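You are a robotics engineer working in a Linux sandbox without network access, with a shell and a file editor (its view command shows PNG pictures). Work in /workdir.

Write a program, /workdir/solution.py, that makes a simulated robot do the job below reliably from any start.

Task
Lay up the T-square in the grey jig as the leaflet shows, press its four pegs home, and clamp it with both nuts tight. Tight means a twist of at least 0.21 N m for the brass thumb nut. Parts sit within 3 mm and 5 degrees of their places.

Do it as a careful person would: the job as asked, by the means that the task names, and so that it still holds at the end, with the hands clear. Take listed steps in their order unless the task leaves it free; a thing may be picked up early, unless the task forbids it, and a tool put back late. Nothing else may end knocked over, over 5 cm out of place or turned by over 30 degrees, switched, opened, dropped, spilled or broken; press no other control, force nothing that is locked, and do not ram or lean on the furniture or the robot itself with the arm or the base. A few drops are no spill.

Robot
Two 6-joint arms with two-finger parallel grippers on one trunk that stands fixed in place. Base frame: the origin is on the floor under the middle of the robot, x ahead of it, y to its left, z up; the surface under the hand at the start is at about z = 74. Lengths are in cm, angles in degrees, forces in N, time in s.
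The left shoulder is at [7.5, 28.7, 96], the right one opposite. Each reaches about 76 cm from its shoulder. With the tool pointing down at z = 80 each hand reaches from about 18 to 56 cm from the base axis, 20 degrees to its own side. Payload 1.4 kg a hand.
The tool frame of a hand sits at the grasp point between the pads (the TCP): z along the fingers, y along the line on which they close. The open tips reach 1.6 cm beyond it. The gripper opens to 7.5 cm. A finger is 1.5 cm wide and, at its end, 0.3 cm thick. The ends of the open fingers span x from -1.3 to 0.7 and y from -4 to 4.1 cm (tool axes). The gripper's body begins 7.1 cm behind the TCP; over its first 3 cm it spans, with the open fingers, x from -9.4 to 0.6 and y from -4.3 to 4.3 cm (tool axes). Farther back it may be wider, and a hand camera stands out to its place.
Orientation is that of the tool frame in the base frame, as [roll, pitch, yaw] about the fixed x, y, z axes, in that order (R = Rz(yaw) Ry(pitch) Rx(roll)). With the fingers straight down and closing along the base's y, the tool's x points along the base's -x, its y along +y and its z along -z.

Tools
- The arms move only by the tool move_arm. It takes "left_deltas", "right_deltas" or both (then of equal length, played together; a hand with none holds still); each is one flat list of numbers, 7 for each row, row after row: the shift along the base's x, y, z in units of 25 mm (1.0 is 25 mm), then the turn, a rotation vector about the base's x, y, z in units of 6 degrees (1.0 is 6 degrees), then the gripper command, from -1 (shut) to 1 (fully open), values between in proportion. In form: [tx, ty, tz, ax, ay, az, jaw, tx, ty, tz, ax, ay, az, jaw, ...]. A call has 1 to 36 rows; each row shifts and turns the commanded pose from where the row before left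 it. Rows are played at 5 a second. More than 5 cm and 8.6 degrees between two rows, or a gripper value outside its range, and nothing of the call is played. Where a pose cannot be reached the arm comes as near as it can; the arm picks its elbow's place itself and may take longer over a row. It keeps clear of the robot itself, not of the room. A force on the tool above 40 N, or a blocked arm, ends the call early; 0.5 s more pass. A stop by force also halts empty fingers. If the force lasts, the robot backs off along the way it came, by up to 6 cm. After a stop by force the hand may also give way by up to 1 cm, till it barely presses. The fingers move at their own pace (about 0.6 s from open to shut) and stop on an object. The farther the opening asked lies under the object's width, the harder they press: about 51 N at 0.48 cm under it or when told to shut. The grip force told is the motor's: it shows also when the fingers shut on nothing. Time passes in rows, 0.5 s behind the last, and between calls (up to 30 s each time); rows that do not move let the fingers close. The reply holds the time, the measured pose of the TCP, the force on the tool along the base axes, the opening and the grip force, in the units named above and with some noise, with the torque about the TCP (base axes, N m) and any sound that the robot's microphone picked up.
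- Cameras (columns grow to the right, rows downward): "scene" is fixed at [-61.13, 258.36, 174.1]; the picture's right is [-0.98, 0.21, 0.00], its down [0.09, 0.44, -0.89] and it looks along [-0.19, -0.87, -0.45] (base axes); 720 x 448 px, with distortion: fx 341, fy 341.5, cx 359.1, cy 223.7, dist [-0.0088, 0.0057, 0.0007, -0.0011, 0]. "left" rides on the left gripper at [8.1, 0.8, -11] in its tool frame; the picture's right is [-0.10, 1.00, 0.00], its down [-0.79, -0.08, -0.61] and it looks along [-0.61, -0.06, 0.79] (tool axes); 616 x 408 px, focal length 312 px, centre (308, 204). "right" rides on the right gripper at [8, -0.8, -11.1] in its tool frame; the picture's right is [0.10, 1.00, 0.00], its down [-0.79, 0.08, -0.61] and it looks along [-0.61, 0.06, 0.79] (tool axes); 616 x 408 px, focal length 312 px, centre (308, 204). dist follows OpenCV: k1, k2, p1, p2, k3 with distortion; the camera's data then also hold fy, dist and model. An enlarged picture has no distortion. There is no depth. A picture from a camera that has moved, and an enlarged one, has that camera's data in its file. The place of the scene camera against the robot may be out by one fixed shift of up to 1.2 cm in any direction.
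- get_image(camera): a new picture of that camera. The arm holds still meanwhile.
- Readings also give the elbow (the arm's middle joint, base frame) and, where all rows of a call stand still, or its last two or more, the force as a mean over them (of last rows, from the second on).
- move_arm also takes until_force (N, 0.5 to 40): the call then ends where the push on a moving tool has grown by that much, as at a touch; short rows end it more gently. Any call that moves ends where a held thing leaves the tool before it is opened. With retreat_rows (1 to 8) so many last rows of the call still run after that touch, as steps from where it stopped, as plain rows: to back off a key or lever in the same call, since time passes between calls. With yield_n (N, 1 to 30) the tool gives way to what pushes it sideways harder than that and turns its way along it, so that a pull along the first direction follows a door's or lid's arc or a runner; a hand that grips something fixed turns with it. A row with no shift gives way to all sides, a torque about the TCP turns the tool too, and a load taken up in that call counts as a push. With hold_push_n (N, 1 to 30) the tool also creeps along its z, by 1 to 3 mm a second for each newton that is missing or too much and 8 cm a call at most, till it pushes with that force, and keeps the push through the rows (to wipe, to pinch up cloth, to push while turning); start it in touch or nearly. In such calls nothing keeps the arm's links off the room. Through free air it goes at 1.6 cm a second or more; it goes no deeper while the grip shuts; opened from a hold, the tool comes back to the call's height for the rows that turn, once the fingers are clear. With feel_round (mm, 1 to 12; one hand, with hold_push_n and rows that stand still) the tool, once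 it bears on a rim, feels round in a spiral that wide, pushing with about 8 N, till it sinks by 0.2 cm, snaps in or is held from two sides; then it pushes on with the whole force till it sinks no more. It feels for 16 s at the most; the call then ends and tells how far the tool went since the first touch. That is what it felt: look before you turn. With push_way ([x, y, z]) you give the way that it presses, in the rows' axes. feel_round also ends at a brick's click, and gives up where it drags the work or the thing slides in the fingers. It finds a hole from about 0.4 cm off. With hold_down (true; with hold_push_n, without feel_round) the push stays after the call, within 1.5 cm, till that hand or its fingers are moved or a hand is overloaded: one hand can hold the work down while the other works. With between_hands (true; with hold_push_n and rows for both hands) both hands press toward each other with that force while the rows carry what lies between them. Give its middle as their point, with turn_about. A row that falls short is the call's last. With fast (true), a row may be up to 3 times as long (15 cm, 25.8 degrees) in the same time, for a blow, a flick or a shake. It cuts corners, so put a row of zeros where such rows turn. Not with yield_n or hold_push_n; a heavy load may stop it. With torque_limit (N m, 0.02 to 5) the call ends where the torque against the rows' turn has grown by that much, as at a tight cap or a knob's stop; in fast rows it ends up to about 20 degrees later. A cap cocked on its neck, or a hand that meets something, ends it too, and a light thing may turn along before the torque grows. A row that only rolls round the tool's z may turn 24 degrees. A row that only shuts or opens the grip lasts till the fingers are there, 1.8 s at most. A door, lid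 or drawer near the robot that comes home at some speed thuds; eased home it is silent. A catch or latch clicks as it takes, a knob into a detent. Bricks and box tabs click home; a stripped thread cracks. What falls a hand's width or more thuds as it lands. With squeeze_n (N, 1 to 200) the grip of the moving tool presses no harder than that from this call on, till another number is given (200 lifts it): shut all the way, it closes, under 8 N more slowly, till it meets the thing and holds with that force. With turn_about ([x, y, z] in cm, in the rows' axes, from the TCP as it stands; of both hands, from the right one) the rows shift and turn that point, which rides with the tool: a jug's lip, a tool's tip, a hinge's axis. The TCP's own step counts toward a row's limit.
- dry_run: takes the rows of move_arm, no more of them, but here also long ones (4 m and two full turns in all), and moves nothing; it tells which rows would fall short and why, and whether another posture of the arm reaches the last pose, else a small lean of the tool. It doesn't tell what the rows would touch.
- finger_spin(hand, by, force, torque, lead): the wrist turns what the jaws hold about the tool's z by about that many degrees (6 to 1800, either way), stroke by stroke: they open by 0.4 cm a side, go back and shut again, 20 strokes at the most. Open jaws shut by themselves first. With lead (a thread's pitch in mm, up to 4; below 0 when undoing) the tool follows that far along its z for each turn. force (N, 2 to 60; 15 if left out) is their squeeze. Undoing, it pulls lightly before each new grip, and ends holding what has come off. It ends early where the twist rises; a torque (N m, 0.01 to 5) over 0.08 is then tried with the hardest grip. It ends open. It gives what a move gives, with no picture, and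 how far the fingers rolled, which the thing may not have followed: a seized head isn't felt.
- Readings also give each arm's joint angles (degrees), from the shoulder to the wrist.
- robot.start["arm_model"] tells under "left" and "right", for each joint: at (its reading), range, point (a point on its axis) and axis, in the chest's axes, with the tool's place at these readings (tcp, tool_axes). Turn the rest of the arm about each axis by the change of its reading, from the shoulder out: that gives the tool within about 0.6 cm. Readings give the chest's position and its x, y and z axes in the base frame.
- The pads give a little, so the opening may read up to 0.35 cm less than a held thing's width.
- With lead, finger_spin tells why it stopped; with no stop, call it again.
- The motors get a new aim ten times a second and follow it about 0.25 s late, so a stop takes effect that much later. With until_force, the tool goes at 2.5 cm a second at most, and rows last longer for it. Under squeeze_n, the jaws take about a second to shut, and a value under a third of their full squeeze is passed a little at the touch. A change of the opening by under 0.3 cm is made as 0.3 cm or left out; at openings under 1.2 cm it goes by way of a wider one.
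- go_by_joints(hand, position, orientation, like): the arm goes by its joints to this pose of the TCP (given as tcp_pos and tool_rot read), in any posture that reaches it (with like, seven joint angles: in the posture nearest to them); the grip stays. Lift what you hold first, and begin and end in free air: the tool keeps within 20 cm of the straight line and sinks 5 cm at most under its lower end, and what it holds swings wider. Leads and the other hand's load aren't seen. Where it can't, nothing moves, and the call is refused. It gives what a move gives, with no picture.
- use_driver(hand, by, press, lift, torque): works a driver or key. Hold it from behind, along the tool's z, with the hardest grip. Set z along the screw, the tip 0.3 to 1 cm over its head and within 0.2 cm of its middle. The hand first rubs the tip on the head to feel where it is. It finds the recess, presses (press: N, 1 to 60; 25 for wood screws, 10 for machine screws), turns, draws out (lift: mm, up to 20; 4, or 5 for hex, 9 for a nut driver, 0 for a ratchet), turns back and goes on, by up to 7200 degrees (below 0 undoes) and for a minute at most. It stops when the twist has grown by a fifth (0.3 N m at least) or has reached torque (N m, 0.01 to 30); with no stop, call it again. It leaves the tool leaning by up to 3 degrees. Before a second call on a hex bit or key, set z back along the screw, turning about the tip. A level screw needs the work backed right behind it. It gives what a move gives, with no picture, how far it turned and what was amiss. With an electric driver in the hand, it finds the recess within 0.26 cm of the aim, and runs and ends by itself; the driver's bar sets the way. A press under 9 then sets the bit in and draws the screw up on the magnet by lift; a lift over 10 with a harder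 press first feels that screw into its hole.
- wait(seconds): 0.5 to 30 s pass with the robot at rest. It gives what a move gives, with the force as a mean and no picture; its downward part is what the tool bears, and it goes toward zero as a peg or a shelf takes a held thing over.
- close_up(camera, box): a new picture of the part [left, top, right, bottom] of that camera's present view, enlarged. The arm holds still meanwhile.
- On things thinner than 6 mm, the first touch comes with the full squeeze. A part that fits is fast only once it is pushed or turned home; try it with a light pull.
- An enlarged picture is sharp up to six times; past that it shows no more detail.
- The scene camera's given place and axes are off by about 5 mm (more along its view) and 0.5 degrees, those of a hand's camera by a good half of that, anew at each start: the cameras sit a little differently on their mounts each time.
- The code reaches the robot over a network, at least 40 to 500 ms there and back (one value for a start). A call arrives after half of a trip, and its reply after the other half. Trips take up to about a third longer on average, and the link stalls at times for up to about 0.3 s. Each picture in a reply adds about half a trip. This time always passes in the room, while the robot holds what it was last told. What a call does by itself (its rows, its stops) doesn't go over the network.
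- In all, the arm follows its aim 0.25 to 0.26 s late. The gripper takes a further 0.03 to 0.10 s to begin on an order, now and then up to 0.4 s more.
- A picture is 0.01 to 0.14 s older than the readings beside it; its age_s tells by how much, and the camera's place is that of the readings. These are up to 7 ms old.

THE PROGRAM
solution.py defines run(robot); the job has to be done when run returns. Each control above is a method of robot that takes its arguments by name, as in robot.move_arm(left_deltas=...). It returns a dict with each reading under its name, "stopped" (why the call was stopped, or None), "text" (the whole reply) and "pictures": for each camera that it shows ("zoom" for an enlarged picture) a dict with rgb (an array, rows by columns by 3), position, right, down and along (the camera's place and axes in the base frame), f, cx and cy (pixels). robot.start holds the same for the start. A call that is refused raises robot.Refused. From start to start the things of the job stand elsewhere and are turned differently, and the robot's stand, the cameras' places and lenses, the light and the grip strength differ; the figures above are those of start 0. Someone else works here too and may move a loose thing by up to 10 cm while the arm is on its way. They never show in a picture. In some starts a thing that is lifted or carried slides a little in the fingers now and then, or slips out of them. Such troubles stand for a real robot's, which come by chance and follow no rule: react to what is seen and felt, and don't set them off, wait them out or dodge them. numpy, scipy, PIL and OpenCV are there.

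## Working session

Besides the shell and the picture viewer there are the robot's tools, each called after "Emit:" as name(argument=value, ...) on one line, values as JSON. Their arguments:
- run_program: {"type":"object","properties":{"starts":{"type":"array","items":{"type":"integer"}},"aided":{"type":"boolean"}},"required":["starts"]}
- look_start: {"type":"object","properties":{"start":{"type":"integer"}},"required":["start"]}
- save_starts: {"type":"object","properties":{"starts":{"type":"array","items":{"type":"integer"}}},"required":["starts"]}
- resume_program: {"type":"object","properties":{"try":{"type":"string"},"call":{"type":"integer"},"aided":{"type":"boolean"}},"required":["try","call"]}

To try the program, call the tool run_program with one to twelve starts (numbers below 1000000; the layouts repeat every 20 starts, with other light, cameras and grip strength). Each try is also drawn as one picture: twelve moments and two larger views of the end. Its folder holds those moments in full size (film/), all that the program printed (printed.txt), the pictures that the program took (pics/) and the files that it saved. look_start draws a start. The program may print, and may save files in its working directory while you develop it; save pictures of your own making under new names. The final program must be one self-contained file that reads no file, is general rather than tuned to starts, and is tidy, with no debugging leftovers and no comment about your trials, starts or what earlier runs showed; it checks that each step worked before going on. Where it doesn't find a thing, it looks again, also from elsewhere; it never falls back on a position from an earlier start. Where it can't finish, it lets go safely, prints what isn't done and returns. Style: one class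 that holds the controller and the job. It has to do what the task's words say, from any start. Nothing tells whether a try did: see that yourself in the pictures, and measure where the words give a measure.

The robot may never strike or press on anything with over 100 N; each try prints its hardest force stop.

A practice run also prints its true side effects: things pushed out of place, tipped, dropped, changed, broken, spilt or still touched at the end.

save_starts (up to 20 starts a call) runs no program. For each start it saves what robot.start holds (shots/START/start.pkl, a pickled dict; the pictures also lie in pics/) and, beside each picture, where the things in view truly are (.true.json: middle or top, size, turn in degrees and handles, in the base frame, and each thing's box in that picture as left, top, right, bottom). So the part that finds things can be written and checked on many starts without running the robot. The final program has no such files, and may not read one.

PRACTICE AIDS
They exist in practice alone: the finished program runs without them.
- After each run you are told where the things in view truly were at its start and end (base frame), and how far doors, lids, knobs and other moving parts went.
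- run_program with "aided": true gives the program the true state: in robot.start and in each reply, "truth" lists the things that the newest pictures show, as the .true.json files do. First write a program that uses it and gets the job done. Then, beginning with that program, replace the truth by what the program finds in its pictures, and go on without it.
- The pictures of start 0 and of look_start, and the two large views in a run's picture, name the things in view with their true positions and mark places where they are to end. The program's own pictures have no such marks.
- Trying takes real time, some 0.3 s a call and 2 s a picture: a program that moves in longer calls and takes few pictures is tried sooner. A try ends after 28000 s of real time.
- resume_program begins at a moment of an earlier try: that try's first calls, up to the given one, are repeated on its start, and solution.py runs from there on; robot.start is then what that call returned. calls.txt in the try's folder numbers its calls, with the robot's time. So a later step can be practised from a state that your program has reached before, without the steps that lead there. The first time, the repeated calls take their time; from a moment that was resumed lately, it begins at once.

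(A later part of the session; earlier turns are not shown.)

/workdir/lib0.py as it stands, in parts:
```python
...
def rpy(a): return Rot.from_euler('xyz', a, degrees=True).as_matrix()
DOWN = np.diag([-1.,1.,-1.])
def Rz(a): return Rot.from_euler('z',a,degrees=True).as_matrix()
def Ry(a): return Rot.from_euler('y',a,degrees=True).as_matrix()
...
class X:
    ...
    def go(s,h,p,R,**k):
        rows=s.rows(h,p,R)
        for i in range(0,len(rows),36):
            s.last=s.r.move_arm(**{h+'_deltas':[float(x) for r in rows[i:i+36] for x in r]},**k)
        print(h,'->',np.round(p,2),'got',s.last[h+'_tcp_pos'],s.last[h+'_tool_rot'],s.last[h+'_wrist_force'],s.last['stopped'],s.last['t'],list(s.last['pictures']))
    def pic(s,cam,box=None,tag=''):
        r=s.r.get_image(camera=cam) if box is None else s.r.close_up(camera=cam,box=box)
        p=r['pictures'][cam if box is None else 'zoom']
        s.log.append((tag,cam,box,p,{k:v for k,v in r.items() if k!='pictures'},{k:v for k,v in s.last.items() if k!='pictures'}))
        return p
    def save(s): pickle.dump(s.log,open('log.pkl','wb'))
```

Emit:
run_program(starts=[7], aided=true)

```text
start 7: the program ran to its end; ended at 22 s after 20 calls; force stops 0; side effects: none; picture: runs/003_start7/film.png
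truly, at the start (base frame, cm): dark head cheek middle [54.5, 24.0, 76.3], turned -90.0 degrees; long stem middle [70.9, -6.5, 76.0], turned -90.0 degrees; red head cheek middle [54.5, 32.0, 76.1], turned -90.0 degrees; clamping bar middle [57.5, 16.2, 76.4], turned -90.0 degrees; filler block middle [67.5, -29.0, 76.0], turned -90.0 degrees; filler block middle [67.5, -37.0, 76.0], turned -90.0 degrees; brass thumb nut middle [49.5, -29.0, 75.6], turned -90.0 degrees; brass thumb nut middle [49.5, -37.0, 75.6], turned -90.0 degrees; birch peg middle [58.0, -27.5, 76.3], turned -90.0 degrees; birch peg middle [58.0, -32.0, 76.3], turned -90.0 degrees; birch peg middle [58.0, -36.5, 76.3], turned -90.0 degrees; birch peg middle [58.0, -41.0, 76.3], turned -90.0 degrees; squaring jig middle [54.3, -6.5, 78.4], turned -90.0 degrees; square board middle [58.5, -5.0, 74.9], turned -90.0 degrees
truly, at the end (base frame, cm): dark head cheek middle [54.5, 24.0, 76.3], turned -90.0 degrees; long stem middle [70.9, -6.5, 76.0], turned -90.0 degrees; red head cheek middle [54.5, 32.0, 76.1], turned -90.0 degrees; clamping bar middle [57.5, 16.2, 76.4], turned -90.0 degrees; filler block middle [67.5, -29.0, 76.0], turned -90.0 degrees; filler block middle [67.5, -37.0, 76.0], turned -90.0 degrees; brass thumb nut middle [49.5, -29.0, 75.6], turned -90.0 degrees; brass thumb nut middle [49.5, -37.0, 75.6], turned -90.0 degrees; birch peg middle [58.0, -27.5, 76.3], turned -90.0 degrees; birch peg middle [58.0, -32.0, 76.3], turned -90.0 degrees; birch peg middle [58.0, -36.5, 76.3], turned -90.0 degrees; birch peg middle [58.0, -41.0, 76.3], turned -90.0 degrees; squaring jig middle [54.3, -6.5, 78.4], turned -90.0 degrees; square board middle [58.5, -5.0, 74.9], turned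 -90.0 degrees; square leaflet middle [85.9, -0.2, 87.3], turned -90.0 degrees
left -> [ 30  42 100] got [29.32, 41.46, 99.94] [179.9, -0.9, -178.5] [-1.7, -0.8, -0.4] None 3.5 []
t: 3.5
left_tcp_pos: [29.32, 41.46, 99.94]
left_tool_rot: [179.9, -0.9, -178.5]
left_wrist_force: [-1.7, -0.8, -0.4]
left_torque: [-0.05, 0.03, 0.07]
left_grip_width: 7.51
left_finger_force: 0.2
left_joint angles: [-22.4, 7.0, 0.0, 92.9, 80.9, 90.4, -21.0]
left_elbow: [10.8, 31.99, 122.21]
right_tcp_pos: [24.15, -47.92, 101.98]
right_tool_rot: [-179.4, -0.1, 179.5]
right_wrist_force: [0.2, 0.7, -0.7]
right_torque: [-0.02, 0.02, 0.01]
right_grip_width: 7.51
right_finger_force: 0.1
right_joint angles: [-38.2, 3.9, 0.0, 91.6, 84.3, 90.6, -37.7]
right_elbow: [9.01, -32.29, 122.31]
left joints allow a turn about the tool's z of: [100.0, -150.0]
chest position: [0.01, -0.02, 96.02]
chest axes: [[1.0, 0.0, 0.0], [0.0, 1.0, 0.0], [0.0, 0.0, 1.0]]
head pan, tilt: [-2.0, 55.5]
taken
3.45 times; it has an f, cx and cy of its own {'position': array([  3.44,  -0.28, 148.22]), 'right': array([-0.0357, -0.9994,  0.    ]), 'down': array([-0.8232,  0.0294, -0.5669]), 'along': array([ 0.5666, -0.0203, -0.8238]), 'f': 1161.8, 'cx': 390.8, 'cy': 634.8, 'age_s': 0.122, 'rgb': (450, 720, 3)}
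left -> [ 48   0 105] got [48.55, 0.6, 105.55] [-179.6, 41.0, 178.0] [-4.1, 2.0, -1.5] None 10.5 []
left -> [ 60  -3 105] got [57.09, -2.52, 104.15] [178.5, 54.7, 178.9] [-0.2, 1.0, -0.2] None 12.5 []
left -> [52  6 92] got [57.35, -2.52, 103.69] [178.0, 54.8, 178.7] [0.1, -0.3, -0.2] None 14.2 []
left -> [52 24 92] got [53.5, 19.26, 94.58] [179.3, 12.2, -178.8] [0.5, -0.5, 0.1] None 17.7 []
right -> [ 52 -33  92] got [49.6, -34.5, 93.17] [-179.9, 1.6, -179.5] [-4.0, 1.4, -2.0] None 21.3 []
```

```bash
cd /workdir; ls -R runs/003_start7; cat runs/003_start7/calls.txt | cut -c1-300
```

```text
runs/003_start7:
calls.txt
film
film.png
log.pkl
pics
printed.txt
solution.py

runs/003_start7/film:
00_0s.png
01_0s.png
02_4s.png
03_4s.png
04_4s.png
05_10s.png
06_10s.png
07_18s.png
08_18s.png
09_18s.png
10_22s.png
11_22s.png

runs/003_start7/pics:
000_left.json
000_left.png
000_right.json
000_right.png
000_scene.json
000_scene.png
002_scene.json
002_scene.png
003_zoom.json
003_zoom.png
004_zoom.json
004_zoom.png
005_zoom.json
005_zoom.png
006_zoom.json
006_zoom.png
007_zoom.json
007_zoom.png
008_zoom.json
008_zoom.png
011_left.json
011_left.png
013_left.json
013_left.png
014_zoom.json
014_zoom.png
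016_left.json
016_left.png
017_zoom.json
017_zoom.png
020_left.json
020_left.png
022_right.json
022_right.png
1 3.5 s move_arm
2 3.7 s get_image
3 4.0 s close_up
4 4.3 s close_up
5 4.7 s close_up
6 5.0 s close_up
7 5.4 s close_up
8 5.7 s close_up
9 10.5 s move_arm
10 10.7 s get_image
11 12.5 s move_arm
12 12.8 s get_image
13 13.1 s close_up
14 14.2 s move_arm
15 14.4 s get_image
16 14.7 s close_up
17 17.7 s move_arm
18 17.9 s get_image
19 21.3 s move_arm
20 21.5 s get_image
```

View /workdir/runs/003_start7/film.png

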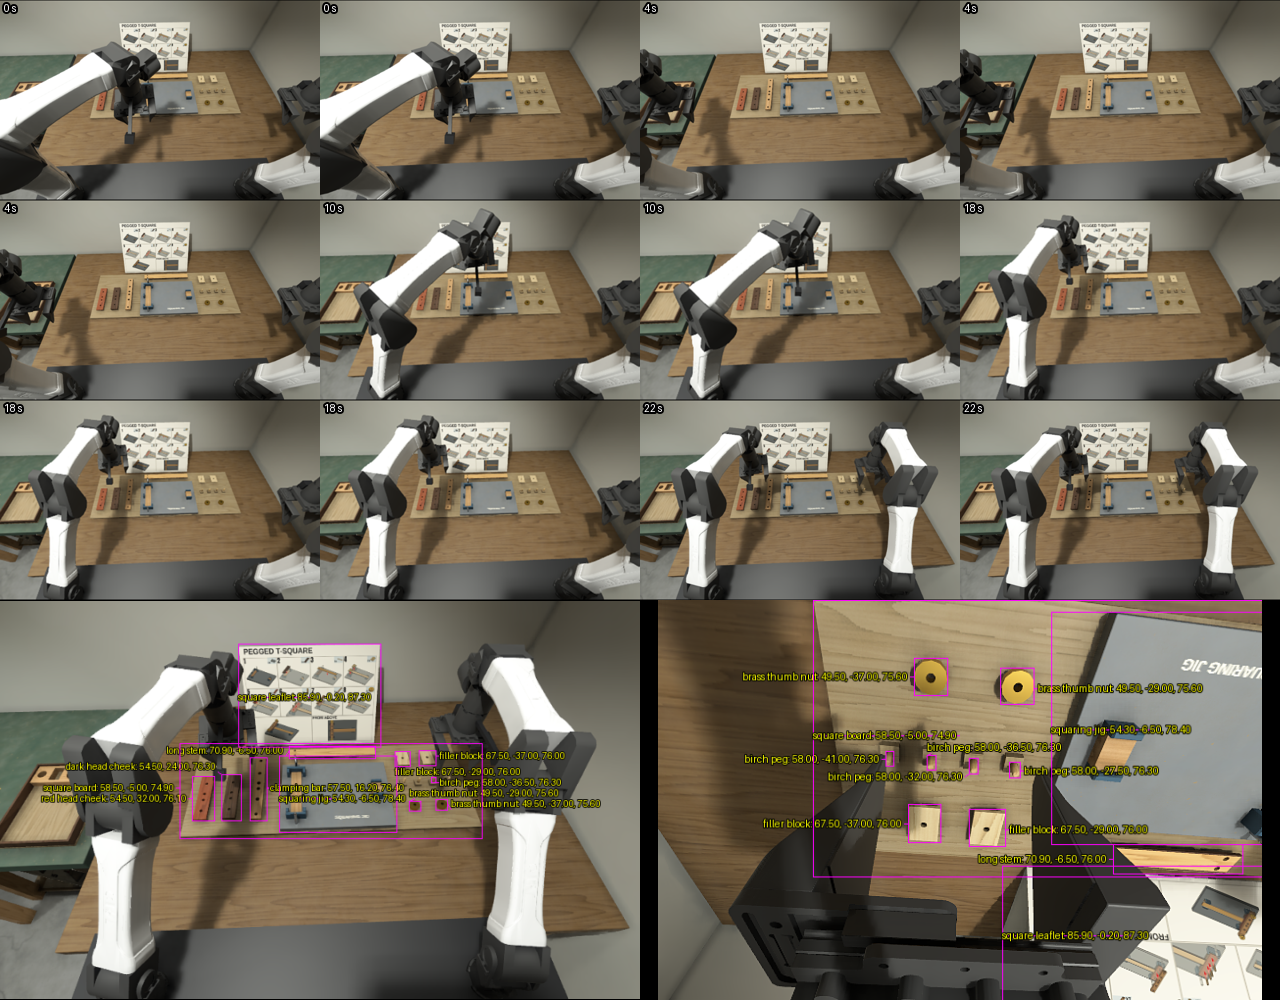

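```bash
cd /workdir; python3 -c "
import cv2,numpy as np
P='runs/003_start7/pics/'
a=[cv2.imread(P+f'00{i}_zoom.png') for i in (4,5,3,6)]
cv2.imwrite('v/a.png',np.vstack([np.hstack(a[:2]),np.hstack(a[2:])]))
a=[cv2.imread(P+f'00{i}_zoom.png') for i in (7,8)]
cv2.imwrite('v/b.png',np.hstack(a))
a=[cv2.imread(P+n+'.png') for n in ('011_left','013_left','014_zoom','016_left','020_left','022_right')]
print([x.shape for x in a])
a=[cv2.rotate(cv2.resize(x,(616,408)),cv2.ROTATE_180) for x in a]
cv2.imwrite('v/c.png',np.vstack([np.hstack(a[:3]),np.hstack(a[3:])]))
"
```

```text
[(408, 616, 3), (408, 616, 3), (408, 616, 3), (408, 616, 3), (408, 616, 3), (408, 616, 3)]
```

View /workdir/v/a.png

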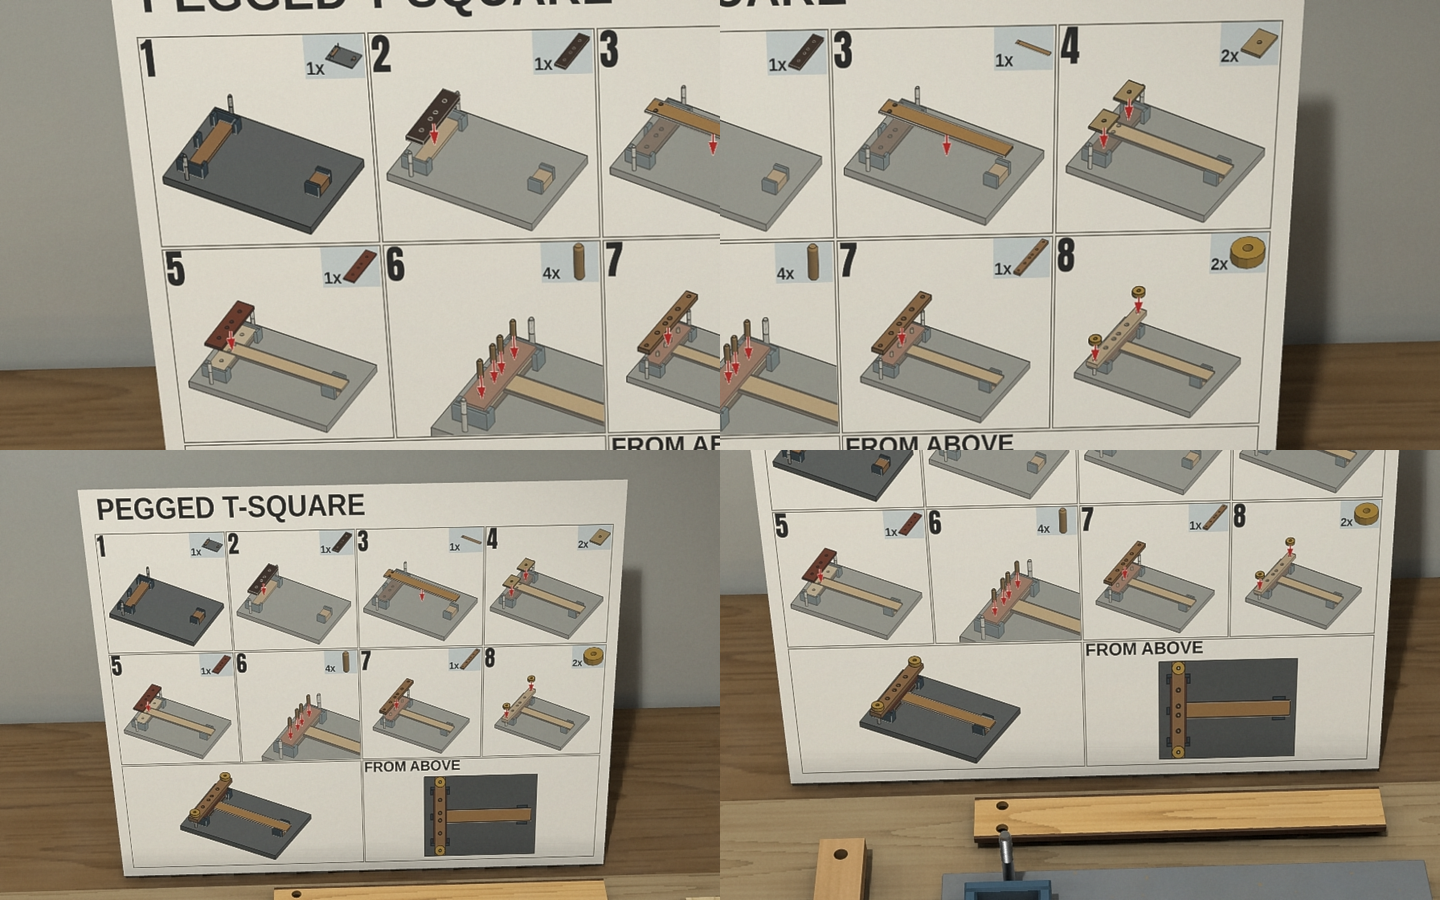

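View /workdir/v/b.png

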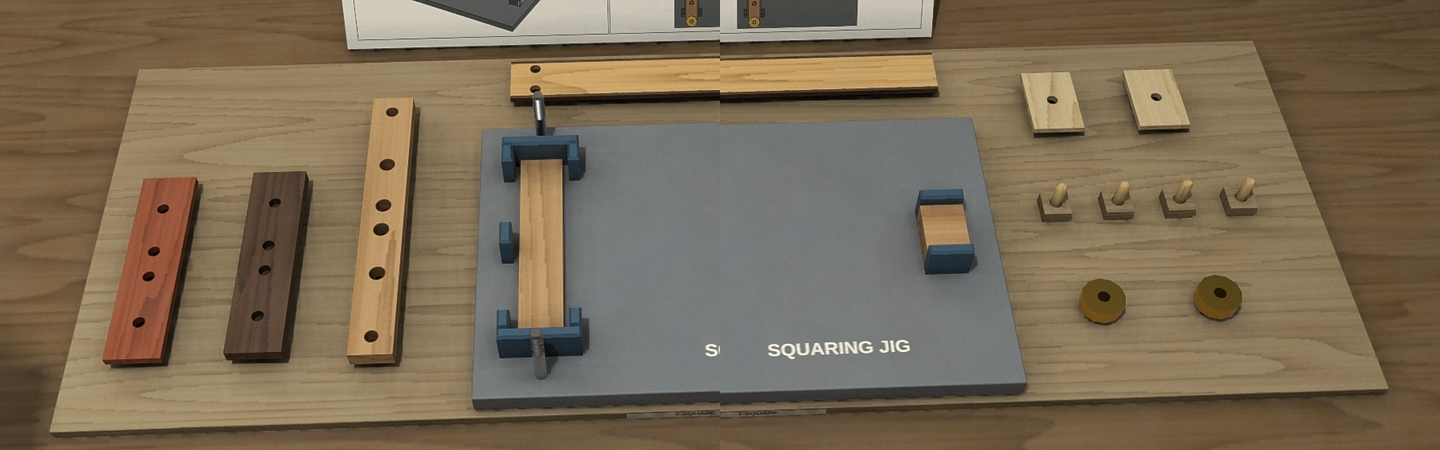

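View /workdir/v/c.png

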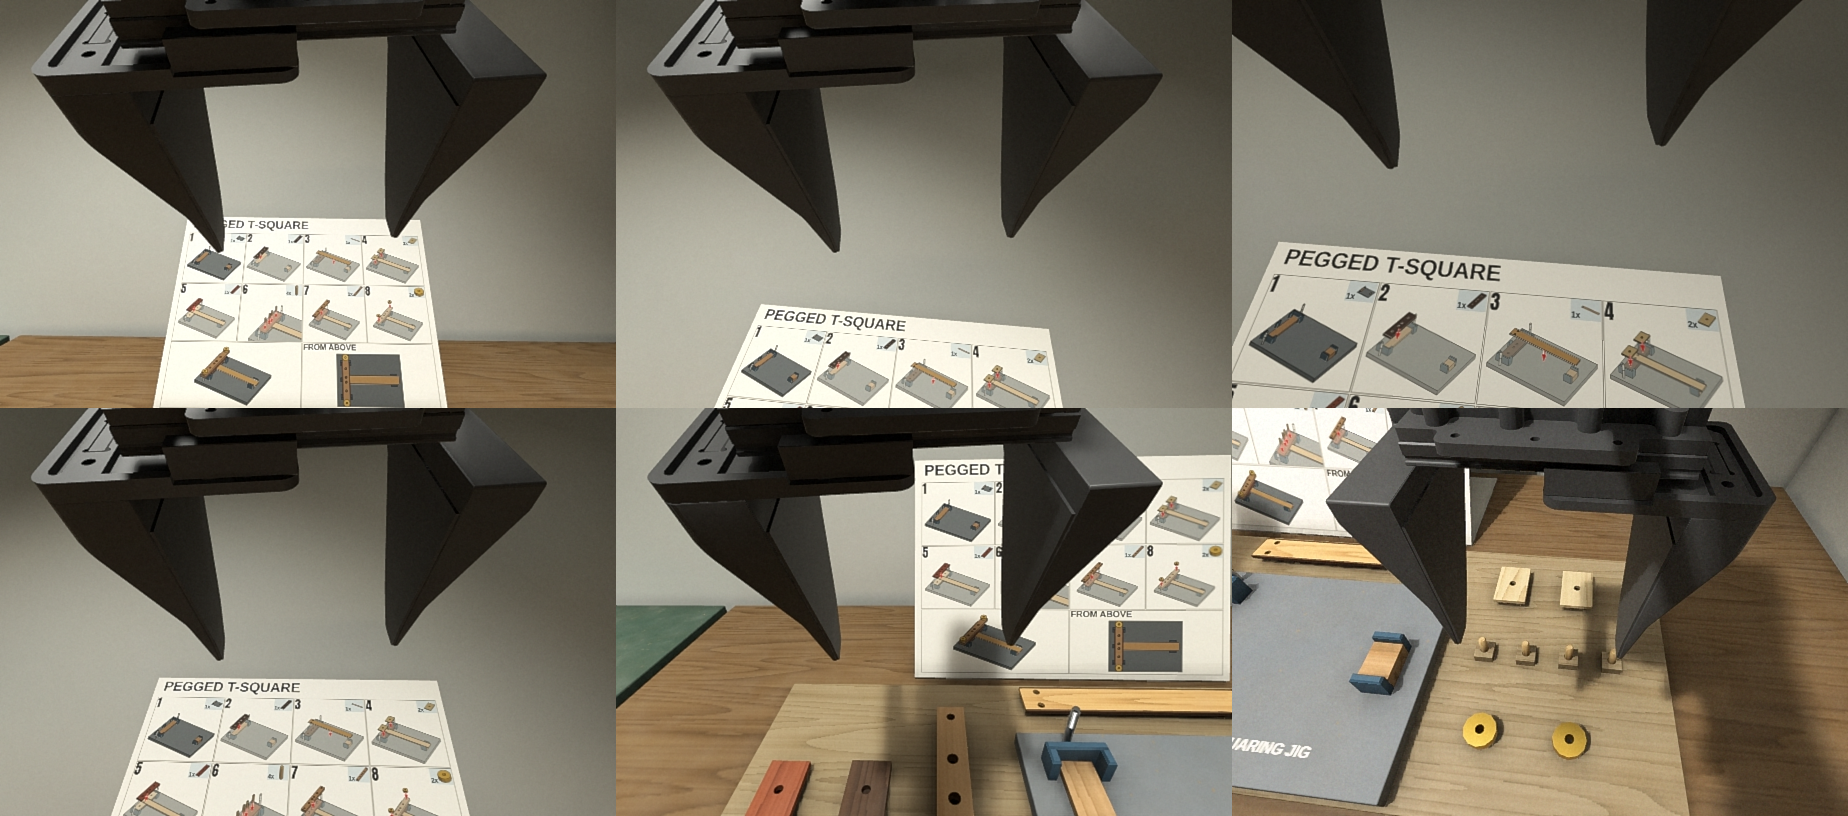

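```bash
cd /workdir; python3 -c "
import pickle
L=pickle.load(open('runs/003_start7/log.pkl','rb'))
for i in (7,8,10,12,13):
    print(L[i][5]['text']);print('--')
print(L[-1][5].keys())
print(L[0][4].keys())
for t in L[0][4]['truth']: print(t)
"
```

```text
t: 10.5
left_tcp_pos: [48.55, 0.6, 105.55]
left_tool_rot: [-179.6, 41.0, 178.0]
left_wrist_force: [-4.1, 2.0, -1.5]
left_torque: [-0.01, -0.01, -0.06]
left_grip_width: 7.51
left_finger_force: 0.0
left_joint angles: [39.7, 37.7, 0.0, 42.2, 65.3, 113.3, 30.2]
left_elbow: [19.99, 18.4, 116.92]
right_tcp_pos: [24.14, -47.92, 101.98]
right_tool_rot: [-179.4, -0.1, 179.4]
right_wrist_force: [0.1, 0.8, 0.2]
right_torque: [0.03, -0.02, 0.01]
right_grip_width: 7.51
right_finger_force: 0.0
right_joint angles: [-38.2, 3.9, 0.0, 91.6, 84.3, 90.6, -37.7]
right_elbow: [9.01, -32.29, 122.31]
left joints allow a turn about the tool's z of: [150.0, -80.0]
chest position: [0.01, -0.02, 96.02]
chest axes: [[1.0, 0.0, 0.0], [0.0, 1.0, 0.0], [0.0, 0.0, 1.0]]
head pan, tilt: [-2.0, 55.5]
--
t: 12.5
left_tcp_pos: [57.09, -2.52, 104.15]
left_tool_rot: [178.5, 54.7, 178.9]
left_wrist_force: [-0.2, 1.0, -0.2]
left_torque: [-0.01, 0.04, 0.01]
left_grip_width: 7.51
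left_finger_force: 0.1
left_joint angles: [39.3, 56.4, 0.0, 19.5, 56.9, 121.7, 24.8]
left_elbow: [24.6, 14.79, 110.61]
left hand out of reach, approached as far as the arm can: row 5 (row 5: the arm is stretched; short by 2.2 cm and 3.0 degrees)
right_tcp_pos: [24.14, -47.92, 101.98]
right_tool_rot: [-179.4, -0.1, 179.4]
right_wrist_force: [0.3, -0.3, -0.7]
right_torque: [-0.01, 0.0, 0.01]
right_grip_width: 7.51
right_finger_force: 0.0
right_joint angles: [-38.2, 3.9, 0.0, 91.6, 84.3, 90.6, -37.7]
right_elbow: [9.01, -32.29, 122.31]
left joints allow a turn about the tool's z of: [0.0, -90.0]
chest position: [0.01, -0.02, 96.02]
chest axes: [[1.0, 0.0, 0.0], [0.0, 1.0, 0.0], [0.0, 0.0, 1.0]]
head pan, tilt: [-2.0, 55.5]
--
t: 14.2
left_tcp_pos: [57.35, -2.52, 103.69]
left_tool_rot: [178.0, 54.8, 178.7]
left_wrist_force: [0.1, -0.3, -0.2]
left_torque: [-0.02, -0.01, -0.01]
left_grip_width: 7.51
left_finger_force: 0.0
left_joint angles: [39.2, 56.2, 0.0, 21.3, 55.3, 121.9, 24.6]
left_elbow: [24.59, 14.9, 110.69]
left hand out of reach, approached as far as the arm can: row 1 (row 1: the arm is stretched; short by 1.1 cm and 5.0 degrees)
right_tcp_pos: [24.15, -47.92, 101.98]
right_tool_rot: [-179.4, -0.1, 179.4]
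right_wrist_force: [-0.6, 0.3, -0.3]
right_torque: [0.02, -0.01, -0.02]
right_grip_width: 7.51
right_finger_force: 0.1
right_joint angles: [-38.2, 3.9, 0.0, 91.6, 84.3, 90.6, -37.7]
right_elbow: [9.01, -32.29, 122.31]
left joints allow a turn about the tool's z of: [0.0, -90.0]
chest position: [0.01, -0.02, 96.02]
chest axes: [[1.0, 0.0, 0.0], [0.0, 1.0, 0.0], [0.0, 0.0, 1.0]]
head pan, tilt: [-2.0, 55.5]
--
t: 17.7
left_tcp_pos: [53.5, 19.26, 94.58]
left_tool_rot: [179.3, 12.2, -178.8]
left_wrist_force: [0.5, -0.5, 0.1]
left_torque: [0.02, -0.01, 0.02]
left_grip_width: 7.51
left_finger_force: 0.0
left_joint angles: [12.8, 59.0, 0.0, 22.9, 86.5, 93.6, 13.7]
left_elbow: [30.01, 24.61, 109.61]
left hand out of reach, approached as far as the arm can: row 10 (row 10: joint 4 at its end (1 is at the shoulder); short by 0.8 cm and 2.0 degrees)
right_tcp_pos: [24.15, -47.92, 101.98]
right_tool_rot: [-179.4, -0.1, 179.5]
right_wrist_force: [-0.1, -0.3, 0.0]
right_torque: [-0.01, -0.01, -0.01]
right_grip_width: 7.51
right_finger_force: 0.1
right_joint angles: [-38.2, 3.9, 0.0, 91.6, 84.3, 90.6, -37.7]
right_elbow: [9.01, -32.29, 122.31]
left joints allow a turn about the tool's z of: [130.0, -100.0]
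chest position: [0.01, -0.02, 96.02]
chest axes: [[1.0, 0.0, 0.0], [0.0, 1.0, 0.0], [0.0, 0.0, 1.0]]
head pan, tilt: [-2.0, 55.5]
--
t: 21.3
left_tcp_pos: [53.09, 19.25, 93.9]
left_tool_rot: [179.2, 10.3, -179.1]
left_wrist_force: [1.8, -1.7, 0.6]
left_torque: [0.03, 0.02, -0.02]
left_grip_width: 7.51
left_finger_force: 0.1
left_joint angles: [12.8, 60.4, 0.0, 21.8, 88.0, 93.2, 13.4]
left_elbow: [30.31, 24.52, 109.09]
right_tcp_pos: [49.6, -34.5, 93.17]
right_tool_rot: [-179.9, 1.6, -179.5]
right_wrist_force: [-4.0, 1.4, -2.0]
right_torque: [-0.02, -0.02, 0.05]
right_grip_width: 7.51
right_finger_force: 0.1
right_joint angles: [-5.3, 52.1, 0.0, 39.9, 86.3, 90.0, -5.8]
right_elbow: [28.71, -32.1, 112.18]
right hand out of reach, approached as far as the arm can: row 13 (row 13: joint 4 at its end (1 is at the shoulder); short by 0.8 cm and 0.0 degrees)
right joints allow a turn about the tool's z of: [120.0, -110.0]
chest position: [0.01, -0.02, 96.02]
chest axes: [[1.0, 0.0, 0.0], [0.0, 1.0, 0.0], [0.0, 0.0, 1.0]]
head pan, tilt: [-2.0, 55.5]
--
dict_keys(['stopped', 'text', 't', 'left_tcp_pos', 'left_tool_rot', 'left_wrist_force', 'left_torque', 'left_grip_width', 'left_finger_force', 'left_joint angles', 'left_elbow', 'right_tcp_pos', 'right_tool_rot', 'right_wrist_force', 'right_torque', 'right_grip_width', 'right_finger_force', 'right_joint angles', 'right_elbow', 'right hand out of reach, approached as far as the arm can', "right joints allow a turn about the tool's z of", 'chest position', 'chest axes', 'head pan, tilt', 'truth'])
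dict_keys(['stopped', 'text', 'taken', 'truth'])
{'name': 'dark head cheek', 'centre': [54.5, 24.0, 76.3], 'size': [3.8, 15.2, 1.0], 'yaw': -90.0, 'tilt': 0, 'foot_top_z': [75.8, 76.7]}
{'name': 'long stem', 'centre': [70.9, -6.5, 76.0], 'size': [28.0, 3.8, 0.5], 'yaw': -90.0, 'tilt': 0, 'foot_top_z': [75.8, 76.3]}
{'name': 'red head cheek', 'centre': [54.5, 32.0, 76.1], 'size': [3.8, 15.2, 0.6], 'yaw': -90.0, 'tilt': 0, 'foot_top_z': [75.8, 76.4]}
{'name': 'clamping bar', 'centre': [57.5, 16.2, 76.4], 'size': [3.0, 22.4, 1.2], 'yaw': -90.0, 'tilt': 0, 'foot_top_z': [75.8, 77.0]}
{'name': 'filler block', 'centre': [67.5, -29.0, 76.0], 'size': [3.8, 5.7, 0.5], 'yaw': -90.0, 'tilt': 0, 'foot_top_z': [75.8, 76.3]}
{'name': 'filler block', 'centre': [67.5, -37.0, 76.0], 'size': [3.8, 5.7, 0.5], 'yaw': -90.0, 'tilt': 0, 'foot_top_z': [75.8, 76.3]}
{'name': 'brass thumb nut', 'centre': [49.5, -29.0, 75.6], 'size': [3.0, 3.0, 1.5], 'yaw': -90.0, 'tilt': 0, 'foot_top_z': [74.9, 76.4]}
{'name': 'brass thumb nut', 'centre': [49.5, -37.0, 75.6], 'size': [3.0, 3.0, 1.5], 'yaw': -90.0, 'tilt': 0, 'foot_top_z': [74.9, 76.4]}
{'name': 'birch peg', 'centre': [58.0, -27.5, 76.3], 'size': [0.8, 0.8, 2.9], 'yaw': -90.0, 'tilt': 0, 'foot_top_z': [74.9, 77.8]}
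{'name': 'birch peg', 'centre': [58.0, -32.0, 76.3], 'size': [0.8, 0.8, 2.9], 'yaw': -90.0, 'tilt': 0, 'foot_top_z': [74.9, 77.8]}
{'name': 'birch peg', 'centre': [58.0, -36.5, 76.3], 'size': [0.8, 0.8, 2.9], 'yaw': -90.0, 'tilt': 0, 'foot_top_z': [74.9, 77.8]}
{'name': 'birch peg', 'centre': [58.0, -41.0, 76.3], 'size': [0.8, 0.8, 2.9], 'yaw': -90.0, 'tilt': 0, 'foot_top_z': [74.9, 77.8]}
```

```bash
cd /workdir; cat > kin.py <<'EOF'
import numpy as np, pickle
from scipy.spatial.transform import Rotation as Rot
class Arm:
    def __init__(s,model,chest=(0,0,96.)):
        keep=[i for i,r in enumerate(model['range']) if r[1]>r[0]]
        s.keep=keep
        s.q0=np.array(model['at'])[keep]; s.lim=np.array(model['range'])[keep]
        s.pt=np.array(model['point'])[keep]+chest
        ax=np.array(model['axis'])[keep]; s.ax=ax/np.linalg.norm(ax,axis=1)[:,None]
        s.p0=np.array(model['tcp'])+chest
        s.R0=Rot.from_matrix(np.array(model['tool_axes']).T).as_matrix()
    def fk(s,q,jac=False):
        R=np.eye(3); t=np.zeros(3); P=[];A=[]
        for pt,ax,d in zip(s.pt,s.ax,np.radians(np.array(q)-s.q0)):
            P.append(R@pt+t); A.append(R@ax)
            K=np.array([[0,-ax[2],ax[1]],[ax[2],0,-ax[0]],[-ax[1],ax[0],0]])
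            r=np.eye(3)+np.sin(d)*K+(1-np.cos(d))*K@K
            t=t+R@(pt-r@pt); R=R@r
        p=R@s.p0+t; Rt=R@s.R0
        if not jac: return p,Rt
        A=np.array(A);P=np.array(P)
        return p,Rt,np.vstack([np.cross(A,p-P).T,A.T]),P
    def ik(s,p,R,q=None,n=60):
        if q is None:
            h=np.degrees(np.arctan2(p[1]-s.pt[0][1],p[0]-s.pt[0][0]))
            q=np.array([h*s.ax[0][2],50,60,60,90,0.])
        q=np.array(q,float)
        for _ in range(n):
            pp,RR,J,_=s.fk(q,True)
            e=np.r_[p-pp,10*Rot.from_matrix(R@RR.T).as_rotvec()]
            if np.linalg.norm(e)<1e-3: break
            J=J.copy(); J[3:]*=10
            d=np.degrees(np.linalg.solve(J.T@J+0.3*np.eye(6),J.T@e))
            d*=min(1,15/np.abs(d).max())
            q=q+d; q[2]=max(q[2],14.5)
        return q,np.linalg.norm(e)
    def margin(s,p,R):
        q,e=s.ik(np.array(p,float),R)
        if e>0.02: return -e*10-10,q
        lim=s.lim.copy(); lim[2,0]=13.8
        return min((q-lim[:,0]).min(),(lim[:,1]-q).min()),q
_d=pickle.load(open('/workdir/shots/0/start.pkl','rb'))
ARM={h:Arm(_d['arm_model'][h]) for h in ('left','right')}
EOF
python3 -c "
from kin import *; from lib0 import *
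L=pickle.load(open('runs/003_start7/log.pkl','rb'))
for i in (0,7,8,10,12,13):
  r=L[i][5]
  for h in ARM:
    q=np.array(r[h+'_joint angles'])[ARM[h].keep]
    p,R=ARM[h].fk(q)
    print(h,np.round(p-r[h+'_tcp_pos'],2),np.round(Rot.from_matrix(R@rpy(r[h+'_tool_rot']).T).as_rotvec(degrees=True),2))
def tilt(head,th): return Rz(head)@Ry(-th)@DOWN
for name,h,p,heads in [('dark','left',[54.5,24,77.5],[0]),('red','left',[54.5,32,77.3],[0]),('bar','left',[57.5,16.2,77.5],[0]),('head','left',[54.3,5.5,80],[0,-27]),('head','right',[54.3,5.5,80],[0,36]),('farstud','left',[64,5.5,82],[-60,-45,-23,0,20,40]),('farpeg','left',[59,5.5,82],[-23,0]),('farpeg','right',[59,5.5,82],[34,0]),('nearstud','left',[44.5,5.5,82],[-30,0]),('filler','right',[67.5,-33,77],[0]),('fillerput','right',[59,5.5,80],[0]),('peg','right',[58,-36,78],[0,30]),('stem','right',[70.9,-18,77],[0,10,30,45,60]),('stemput','right',[54.3,-6.5,80],[0,45,90]),('stemput','left',[54.3,-6.5,80],[0,-45,-90])]:
  for hd in heads:
    print(name,h,hd,[(th,int(ARM[h].margin(p,tilt(hd,th))[0])) for th in range(0,70,5)])
"

```

```text
left [ 0.02 -0.01  0.  ] [-0.01 -0.02 -0.09]
right [ 0.01 -0.01 -0.03] [0.01 0.12 0.  ]
left [-0.   -0.02  0.04] [-0.07 -0.05  0.02]
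right [ 0.02 -0.01 -0.03] [0.01 0.12 0.1 ]
left [-0.04 -0.    0.03] [0.06 0.02 0.  ]
right [ 0.02 -0.01 -0.03] [0.01 0.12 0.1 ]
left [-0.02 -0.01 -0.05] [ 0.04  0.05 -0.07]
right [ 0.01 -0.01 -0.03] [0.01 0.12 0.1 ]
left [-0.02 -0.04 -0.01] [ 0.    0.07 -0.  ]
right [ 0.01 -0.01 -0.03] [0.01 0.12 0.  ]
left [-0.02 -0.04 -0.02] [ 0.01  0.02 -0.09]
right [0.04 0.01 0.05] [-0.07 -0.08  0.01]
dark left 0 [(0, 6), (5, 26), (10, 38), (15, 48), (20, 58), (25, 67), (30, 74), (35, 72), (40, 66), (45, 61), (50, 56), (55, 50), (60, 40), (65, 30)]
red left 0 [(0, 13), (5, 28), (10, 39), (15, 49), (20, 59), (25, 68), (30, 74), (35, 71), (40, 65), (45, 59), (50, 54), (55, 49), (60, 39), (65, 28)]
bar left 0 [(0, -113), (5, -66), (10, -15), (15, 30), (20, 44), (25, 55), (30, 64), (35, 68), (40, 70), (45, 72), (50, 69), (55, 60), (60, 50), (65, 40)]
head left 0 [(0, -134), (5, -89), (10, -45), (15, 16), (20, 35), (25, 47), (30, 56), (35, 64), (40, 68), (45, 66), (50, 63), (55, 61), (60, 58), (65, 51)]
head left -27 [(0, -145), (5, -95), (10, -45), (15, 19), (20, 38), (25, 50), (30, 60), (35, 69), (40, 72), (45, 74), (50, 71), (55, 62), (60, 52), (65, 43)]
head right 0 [(0, -363), (5, -223), (10, -178), (15, -140), (20, -102), (25, -62), (30, -17), (35, 26), (40, 39), (45, 48), (50, 56), (55, 53), (60, 50), (65, 47)]
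head right 36 [(0, -149), (5, -241), (10, -179), (15, -132), (20, -85), (25, -31), (30, 26), (35, 42), (40, 53), (45, 62), (50, 65), (55, 66), (60, 62), (65, 52)]
farstud left -60 [(0, -89), (5, -320), (10, -257), (15, -210), (20, -174), (25, -139), (30, -103), (35, -64), (40, -20), (45, 25), (50, 37), (55, 46), (60, 50), (65, 47)]
farstud left -45 [(0, -105), (5, -240), (10, -258), (15, -205), (20, -164), (25, -123), (30, -79), (35, -28), (40, 25), (45, 40), (50, 50), (55, 57), (60, 62), (65, 62)]
farstud left -23 [(0, -160), (5, -211), (10, -259), (15, -202), (20, -158), (25, -114), (30, -65), (35, 9), (40, 33), (45, 46), (50, 55), (55, 63), (60, 64), (65, 61)]
farstud left 0 [(0, -83), (5, -241), (10, -258), (15, -205), (20, -164), (25, -124), (30, -80), (35, -29), (40, 25), (45, 39), (50, 49), (55, 57), (60, 62), (65, 62)]
farstud left 20 [(0, -111), (5, -396), (10, -256), (15, -212), (20, -179), (25, -147), (30, -114), (35, -80), (40, -43), (45, 11), (50, 29), (55, 39), (60, 45), (65, 42)]
farstud left 40 [(0, -293), (5, -348), (10, -254), (15, -224), (20, -201), (25, -180), (30, -160), (35, -140), (40, -121), (45, -102), (50, -84), (55, -65), (60, -47), (65, -29)]
farpeg left -23 [(0, -193), (5, -205), (10, -150), (15, -103), (20, -54), (25, 15), (30, 36), (35, 49), (40, 59), (45, 67), (50, 70), (55, 72), (60, 62), (65, 53)]
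farpeg left 0 [(0, -282), (5, -198), (10, -150), (15, -107), (20, -63), (25, -12), (30, 30), (35, 43), (40, 53), (45, 61), (50, 65), (55, 63), (60, 61), (65, 59)]
farpeg right 34 [(0, -222), (5, -131), (10, -303), (15, -222), (20, -177), (25, -134), (30, -87), (35, -30), (40, 26), (45, 41), (50, 51), (55, 59), (60, 62), (65, 62)]
farpeg right 0 [(0, -131), (5, -195), (10, -299), (15, -229), (20, -190), (25, -154), (30, -117), (35, -78), (40, -32), (45, 21), (50, 35), (55, 45), (60, 52), (65, 50)]
nearstud left -30 [(0, 18), (5, 28), (10, 38), (15, 47), (20, 56), (25, 64), (30, 71), (35, 64), (40, 58), (45, 53), (50, 48), (55, 43), (60, 39), (65, 34)]
nearstud left 0 [(0, 20), (5, 29), (10, 36), (15, 44), (20, 51), (25, 59), (30, 66), (35, 67), (40, 64), (45, 60), (50, 55), (55, 51), (60, 47), (65, 44)]
filler right 0 [(0, -166), (5, -270), (10, -206), (15, -162), (20, -117), (25, -67), (30, 7), (35, 32), (40, 45), (45, 55), (50, 58), (55, 59), (60, 59), (65, 51)]
fillerput right 0 [(0, -91), (5, -296), (10, -270), (15, -221), (20, -184), (25, -149), (30, -112), (35, -71), (40, -24), (45, 24), (50, 37), (55, 46), (60, 52), (65, 50)]
peg right 0 [(0, -96), (5, -45), (10, 19), (15, 38), (20, 50), (25, 60), (30, 68), (35, 71), (40, 73), (45, 71), (50, 66), (55, 57), (60, 47), (65, 37)]
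peg right 30 [(0, -77), (5, -35), (10, 19), (15, 34), (20, 44), (25, 52), (30, 60), (35, 65), (40, 62), (45, 59), (50, 55), (55, 52), (60, 49), (65, 46)]
stem right 0 [(0, -173), (5, -216), (10, -317), (15, -254), (20, -214), (25, -175), (30, -135), (35, -88), (40, -31), (45, 25), (50, 38), (55, 48), (60, 50), (65, 51)]
stem right 10 [(0, -175), (5, -216), (10, -317), (15, -254), (20, -213), (25, -174), (30, -132), (35, -84), (40, -23), (45, 27), (50, 40), (55, 49), (60, 51), (65, 51)]
stem right 30 [(0, -119), (5, -232), (10, -316), (15, -256), (20, -217), (25, -180), (30, -141), (35, -98), (40, -47), (45, 19), (50, 34), (55, 44), (60, 49), (65, 49)]
stem right 45 [(0, -98), (5, -283), (10, -315), (15, -260), (20, -225), (25, -192), (30, -160), (35, -125), (40, -87), (45, -44), (50, 16), (55, 30), (60, 39), (65, 45)]
stem right 60 [(0, -161), (5, -445), (10, -313), (15, -267), (20, -238), (25, -211), (30, -185), (35, -160), (40, -134), (45, -108), (50, -80), (55, -51), (60, -18), (65, 18)]
stemput right 0 [(0, -125), (5, -80), (10, -34), (15, 22), (20, 38), (25, 49), (30, 59), (35, 66), (40, 69), (45, 66), (50, 64), (55, 62), (60, 59), (65, 50)]
stemput right 45 [(0, -130), (5, -83), (10, -34), (15, 23), (20, 39), (25, 51), (30, 60), (35, 68), (40, 72), (45, 72), (50, 70), (55, 66), (60, 56), (65, 46)]
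stemput right 90 [(0, -79), (5, -56), (10, -32), (15, 6), (20, 22), (25, 28), (30, 33), (35, 37), (40, 42), (45, 45), (50, 40), (55, 35), (60, 30), (65, 25)]
stemput left 0 [(0, -339), (5, -235), (10, -189), (15, -152), (20, -116), (25, -78), (30, -35), (35, 19), (40, 34), (45, 44), (50, 52), (55, 52), (60, 49), (65, 47)]
stemput left -45 [(0, -148), (5, -256), (10, -190), (15, -145), (20, -99), (25, -48), (30, 19), (35, 37), (40, 49), (45, 58), (50, 64), (55, 65), (60, 64), (65, 54)]
stemput left -90 [(0, -292), (5, -220), (10, -188), (15, -159), (20, -132), (25, -105), (30, -76), (35, -47), (40, -16), (45, 21), (50, 31), (55, 39), (60, 37), (65, 33)]
```

```bash
cd /workdir; cat >> lib0.py <<'EOF'
def tilt(head,th,roll=0): return Rz(head)@Ry(-th)@DOWN@Rz(roll)
def rel(x,h,d,rv=(0,0,0),n=1,hold=0,say=True,**k):
    row=list(np.array(d)/n/2.5)+list(np.array(rv)/n/6)+[x.jaw[h]]
    rows=row*n+[0,0,0,0,0,0,x.jaw[h]]*hold
    x.last=x.r.move_arm(**{h+'_deltas':[float(v) for v in rows]},**k)
    r=x.last
    if say: print(h,d,rv,'got',r[h+'_tcp_pos'],r[h+'_tool_rot'],r[h+'_wrist_force'],r[h+'_torque'],r[h+'_joint angles'],r[h+'_grip_width'],r['stopped'],r['t'],[k for k in r if 'reach' in k])
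EOF
cat lib0.py > solution.py; cat >> solution.py <<'EOF'
def run(robot):
    x=X(robot)
    x.go('left',[45,12,92],tilt(-20,15))
    for i in range(3): rel(x,'left',(0,0,0))
    for i in range(8): rel(x,'left',(0.2,0,0))
    for i in range(8): rel(x,'left',(-0.2,0,0))
    for i in range(8): rel(x,'left',(0,0.2,0))
    for i in range(8): rel(x,'left',(0,-0.2,0))
    for i in range(8): rel(x,'left',(0,0,0.2))
    for i in range(8): rel(x,'left',(0,0,-0.2))
    for i in range(6): rel(x,'left',(0,0,0),(0,0,0.7))
    for i in range(6): rel(x,'left',(0,0,0),(0,0,-0.7))
    for i in range(6): rel(x,'left',(0,0,0),(0,0.7,0))
    for i in range(6): rel(x,'left',(0,0,0),(0,-0.7,0))
    def shots(h,tag):
        x.last=robot.wait(seconds=0.5)
        x.pic(h,None,tag)
        x.pic(h,[158,60,458,260],tag)
    for tag,p,R in [('a',[46,8,90],tilt(-25,5)),('b',[52,6,88],tilt(-25,20)),('c',[57,6,88],tilt(-10,32)),('d',[50,8,87],tilt(-60,25)),('e',[50,4,86],tilt(0,35)),('f',[42,6,86],tilt(0,40)),
        ('g',[50,16,88],tilt(0,10)),('h',[48,27,86],tilt(0,5)),('i',[44,24,84],tilt(0,35)),('j',[50,13,84],tilt(-75,38)),('k',[62,8,88],tilt(-20,42))]:
        x.go('left',p,R); shots('left',tag)
    x.go('left',[35,35,95],tilt(0,10))
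    for tag,p,R in [('l',[46,-33,86],tilt(0,5)),('m',[52,-33,83],tilt(0,25)),('n',[60,-33,84],tilt(0,38)),('o',[50,-18,86],tilt(20,20)),('p',[50,-20,84],tilt(0,35)),('q',[62,-18,86],tilt(15,45)),('r',[50,-3,86],tilt(60,35)),('s',[55,-2,86],tilt(45,42))]:
        x.go('right',p,R); shots('right',tag)
    x.save()
EOF
```

```text
(no output)
```

Emit:
run_program(starts=[7], aided=true)

```text
start 7: the program ran to its end; ended at 150 s after 153 calls; force stops 0; side effects: none; picture: runs/004_start7/film.png
truly, at the start (base frame, cm): dark head cheek middle [54.5, 24.0, 76.3], turned -90.0 degrees; long stem middle [70.9, -6.5, 76.0], turned -90.0 degrees; red head cheek middle [54.5, 32.0, 76.1], turned -90.0 degrees; clamping bar middle [57.5, 16.2, 76.4], turned -90.0 degrees; filler block middle [67.5, -29.0, 76.0], turned -90.0 degrees; filler block middle [67.5, -37.0, 76.0], turned -90.0 degrees; brass thumb nut middle [49.5, -29.0, 75.6], turned -90.0 degrees; brass thumb nut middle [49.5, -37.0, 75.6], turned -90.0 degrees; birch peg middle [58.0, -27.5, 76.3], turned -90.0 degrees; birch peg middle [58.0, -32.0, 76.3], turned -90.0 degrees; birch peg middle [58.0, -36.5, 76.3], turned -90.0 degrees; birch peg middle [58.0, -41.0, 76.3], turned -90.0 degrees; squaring jig middle [54.3, -6.5, 78.4], turned -90.0 degrees; square board middle [58.5, -5.0, 74.9], turned -90.0 degrees
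truly, at the end (base frame, cm): dark head cheek middle [54.5, 24.0, 76.3], turned -90.0 degrees; long stem middle [70.9, -6.5, 76.0], turned -90.0 degrees; red head cheek middle [54.5, 32.0, 76.1], turned -90.0 degrees; clamping bar middle [57.5, 16.2, 76.4], turned -90.0 degrees; filler block middle [67.5, -29.0, 76.0], turned -90.0 degrees; brass thumb nut middle [49.5, -29.0, 75.6], turned -90.0 degrees; squaring jig middle [54.3, -6.5, 78.4], turned -90.0 degrees; square board middle [58.5, -5.0, 74.9], turned -90.0 degrees; square leaflet middle [85.9, -0.2, 87.3], turned -90.0 degrees

left (0, 0, 0) (0, -0.7, 0) got [44.71, 11.94, 91.37] [-179.0, 11.8, 160.6] [2.5, -1.5, -0.4] [0.01, 0.04, 0.03] [24.5, 34.4, 0.0, 73.9, 59.8, 90.0, 4.9] 7.51 None 70.2 []
left (0, 0, 0) (0, -0.7, 0) got [44.64, 12.01, 91.17] [-179.2, 12.4, 160.5] [3.1, -1.5, 0.8] [-0.01, 0.02, 0.0] [24.6, 33.7, 0.0, 75.5, 58.4, 90.3, 4.9] 7.51 None 71.1 []
left (0, 0, 0) (0, -0.7, 0) got [44.77, 12.01, 91.19] [-179.4, 12.9, 160.5] [2.8, -1.3, 0.1] [-0.03, 0.02, 0.01] [24.6, 33.4, 0.0, 75.9, 57.8, 90.5, 4.9] 7.51 None 72.0 []
left -> [46  8 90] got [47.24, 7.51, 91.34] [179.9, 11.2, 155.6] [-2.4, 1.1, -0.7] None 73.1 []
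left -> [52  6 88] got [51.25, 5.85, 88.95] [-179.9, 18.4, 154.6] [0.1, 0.2, 0.7] None 76.4 []
left -> [57  6 88] got [56.69, 5.89, 88.07] [179.9, 30.9, 167.6] [-0.3, -0.6, 0.2] None 79.8 []
left -> [50  8 87] got [50.64, 8.16, 84.64] [179.1, 24.1, 122.7] [2.9, -1.7, -0.1] None 84.2 []
left -> [50  4 86] got [49.33, 4.62, 85.77] [179.1, 33.7, 176.5] [-0.7, 0.6, -1.1] None 88.9 []
left -> [42  6 86] got [41.93, 5.99, 86.28] [178.8, 38.4, 179.0] [1.0, -1.2, -0.3] None 92.3 []
left -> [50 16 88] got [51.18, 15.55, 89.25] [-178.9, 15.7, -177.8] [-2.7, 0.4, -0.5] None 96.2 []
left -> [48 27 86] got [48.61, 26.76, 86.36] [179.6, 5.5, -179.1] [0.2, 0.3, 1.5] None 99.8 []
left -> [44 24 84] got [42.15, 24.39, 82.29] [179.5, 28.6, 178.3] [1.8, -0.5, -1.0] None 103.5 []
left -> [50 13 84] got [50.57, 13.36, 84.95] [178.2, 39.6, 107.1] [-1.8, 0.5, -0.6] None 108.7 []
left -> [62  8 88] got [62.22, 7.78, 88.71] [-179.1, 43.7, 158.5] [-4.0, 1.3, -0.8] None 113.3 []
left -> [35 35 95] got [36.06, 34.8, 93.98] [179.8, 10.1, -179.0] [2.9, 1.0, 0.3] None 119.2 []
right -> [ 46 -33  86] got [45.12, -33.23, 86.25] [-179.8, 4.0, -179.0] [-2.9, 1.0, -1.1] None 122.5 []
right -> [ 52 -33  83] got [51.81, -33.29, 82.92] [-179.3, 23.0, 179.9] [1.4, -0.6, -0.2] None 125.9 []
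right -> [ 60 -33  84] got [58.68, -33.06, 83.8] [180.0, 36.1, -180.0] [-2.7, -0.5, -0.1] None 129.2 []
right -> [ 50 -18  86] got [50.69, -17.8, 84.09] [178.9, 20.1, -161.1] [-0.9, 0.3, -1.1] None 133.4 []
right -> [ 50 -20  84] got [49.91, -19.69, 84.56] [-179.1, 33.5, -176.9] [2.1, -0.2, -0.2] None 137.0 []
right -> [ 62 -18  86] got [61.47, -18.06, 87.13] [179.7, 45.9, -167.6] [-2.4, 0.2, 0.9] None 140.6 []
right -> [50 -3 86] got [50.61, -3.36, 85.47] [-179.9, 35.5, -120.5] [-3.1, -0.9, -1.1] None 145.1 []
right -> [55 -2 86] got [54.03, -2.03, 86.15] [179.3, 41.0, -132.4] [-3.0, -1.4, 0.5] None 148.3 []
```

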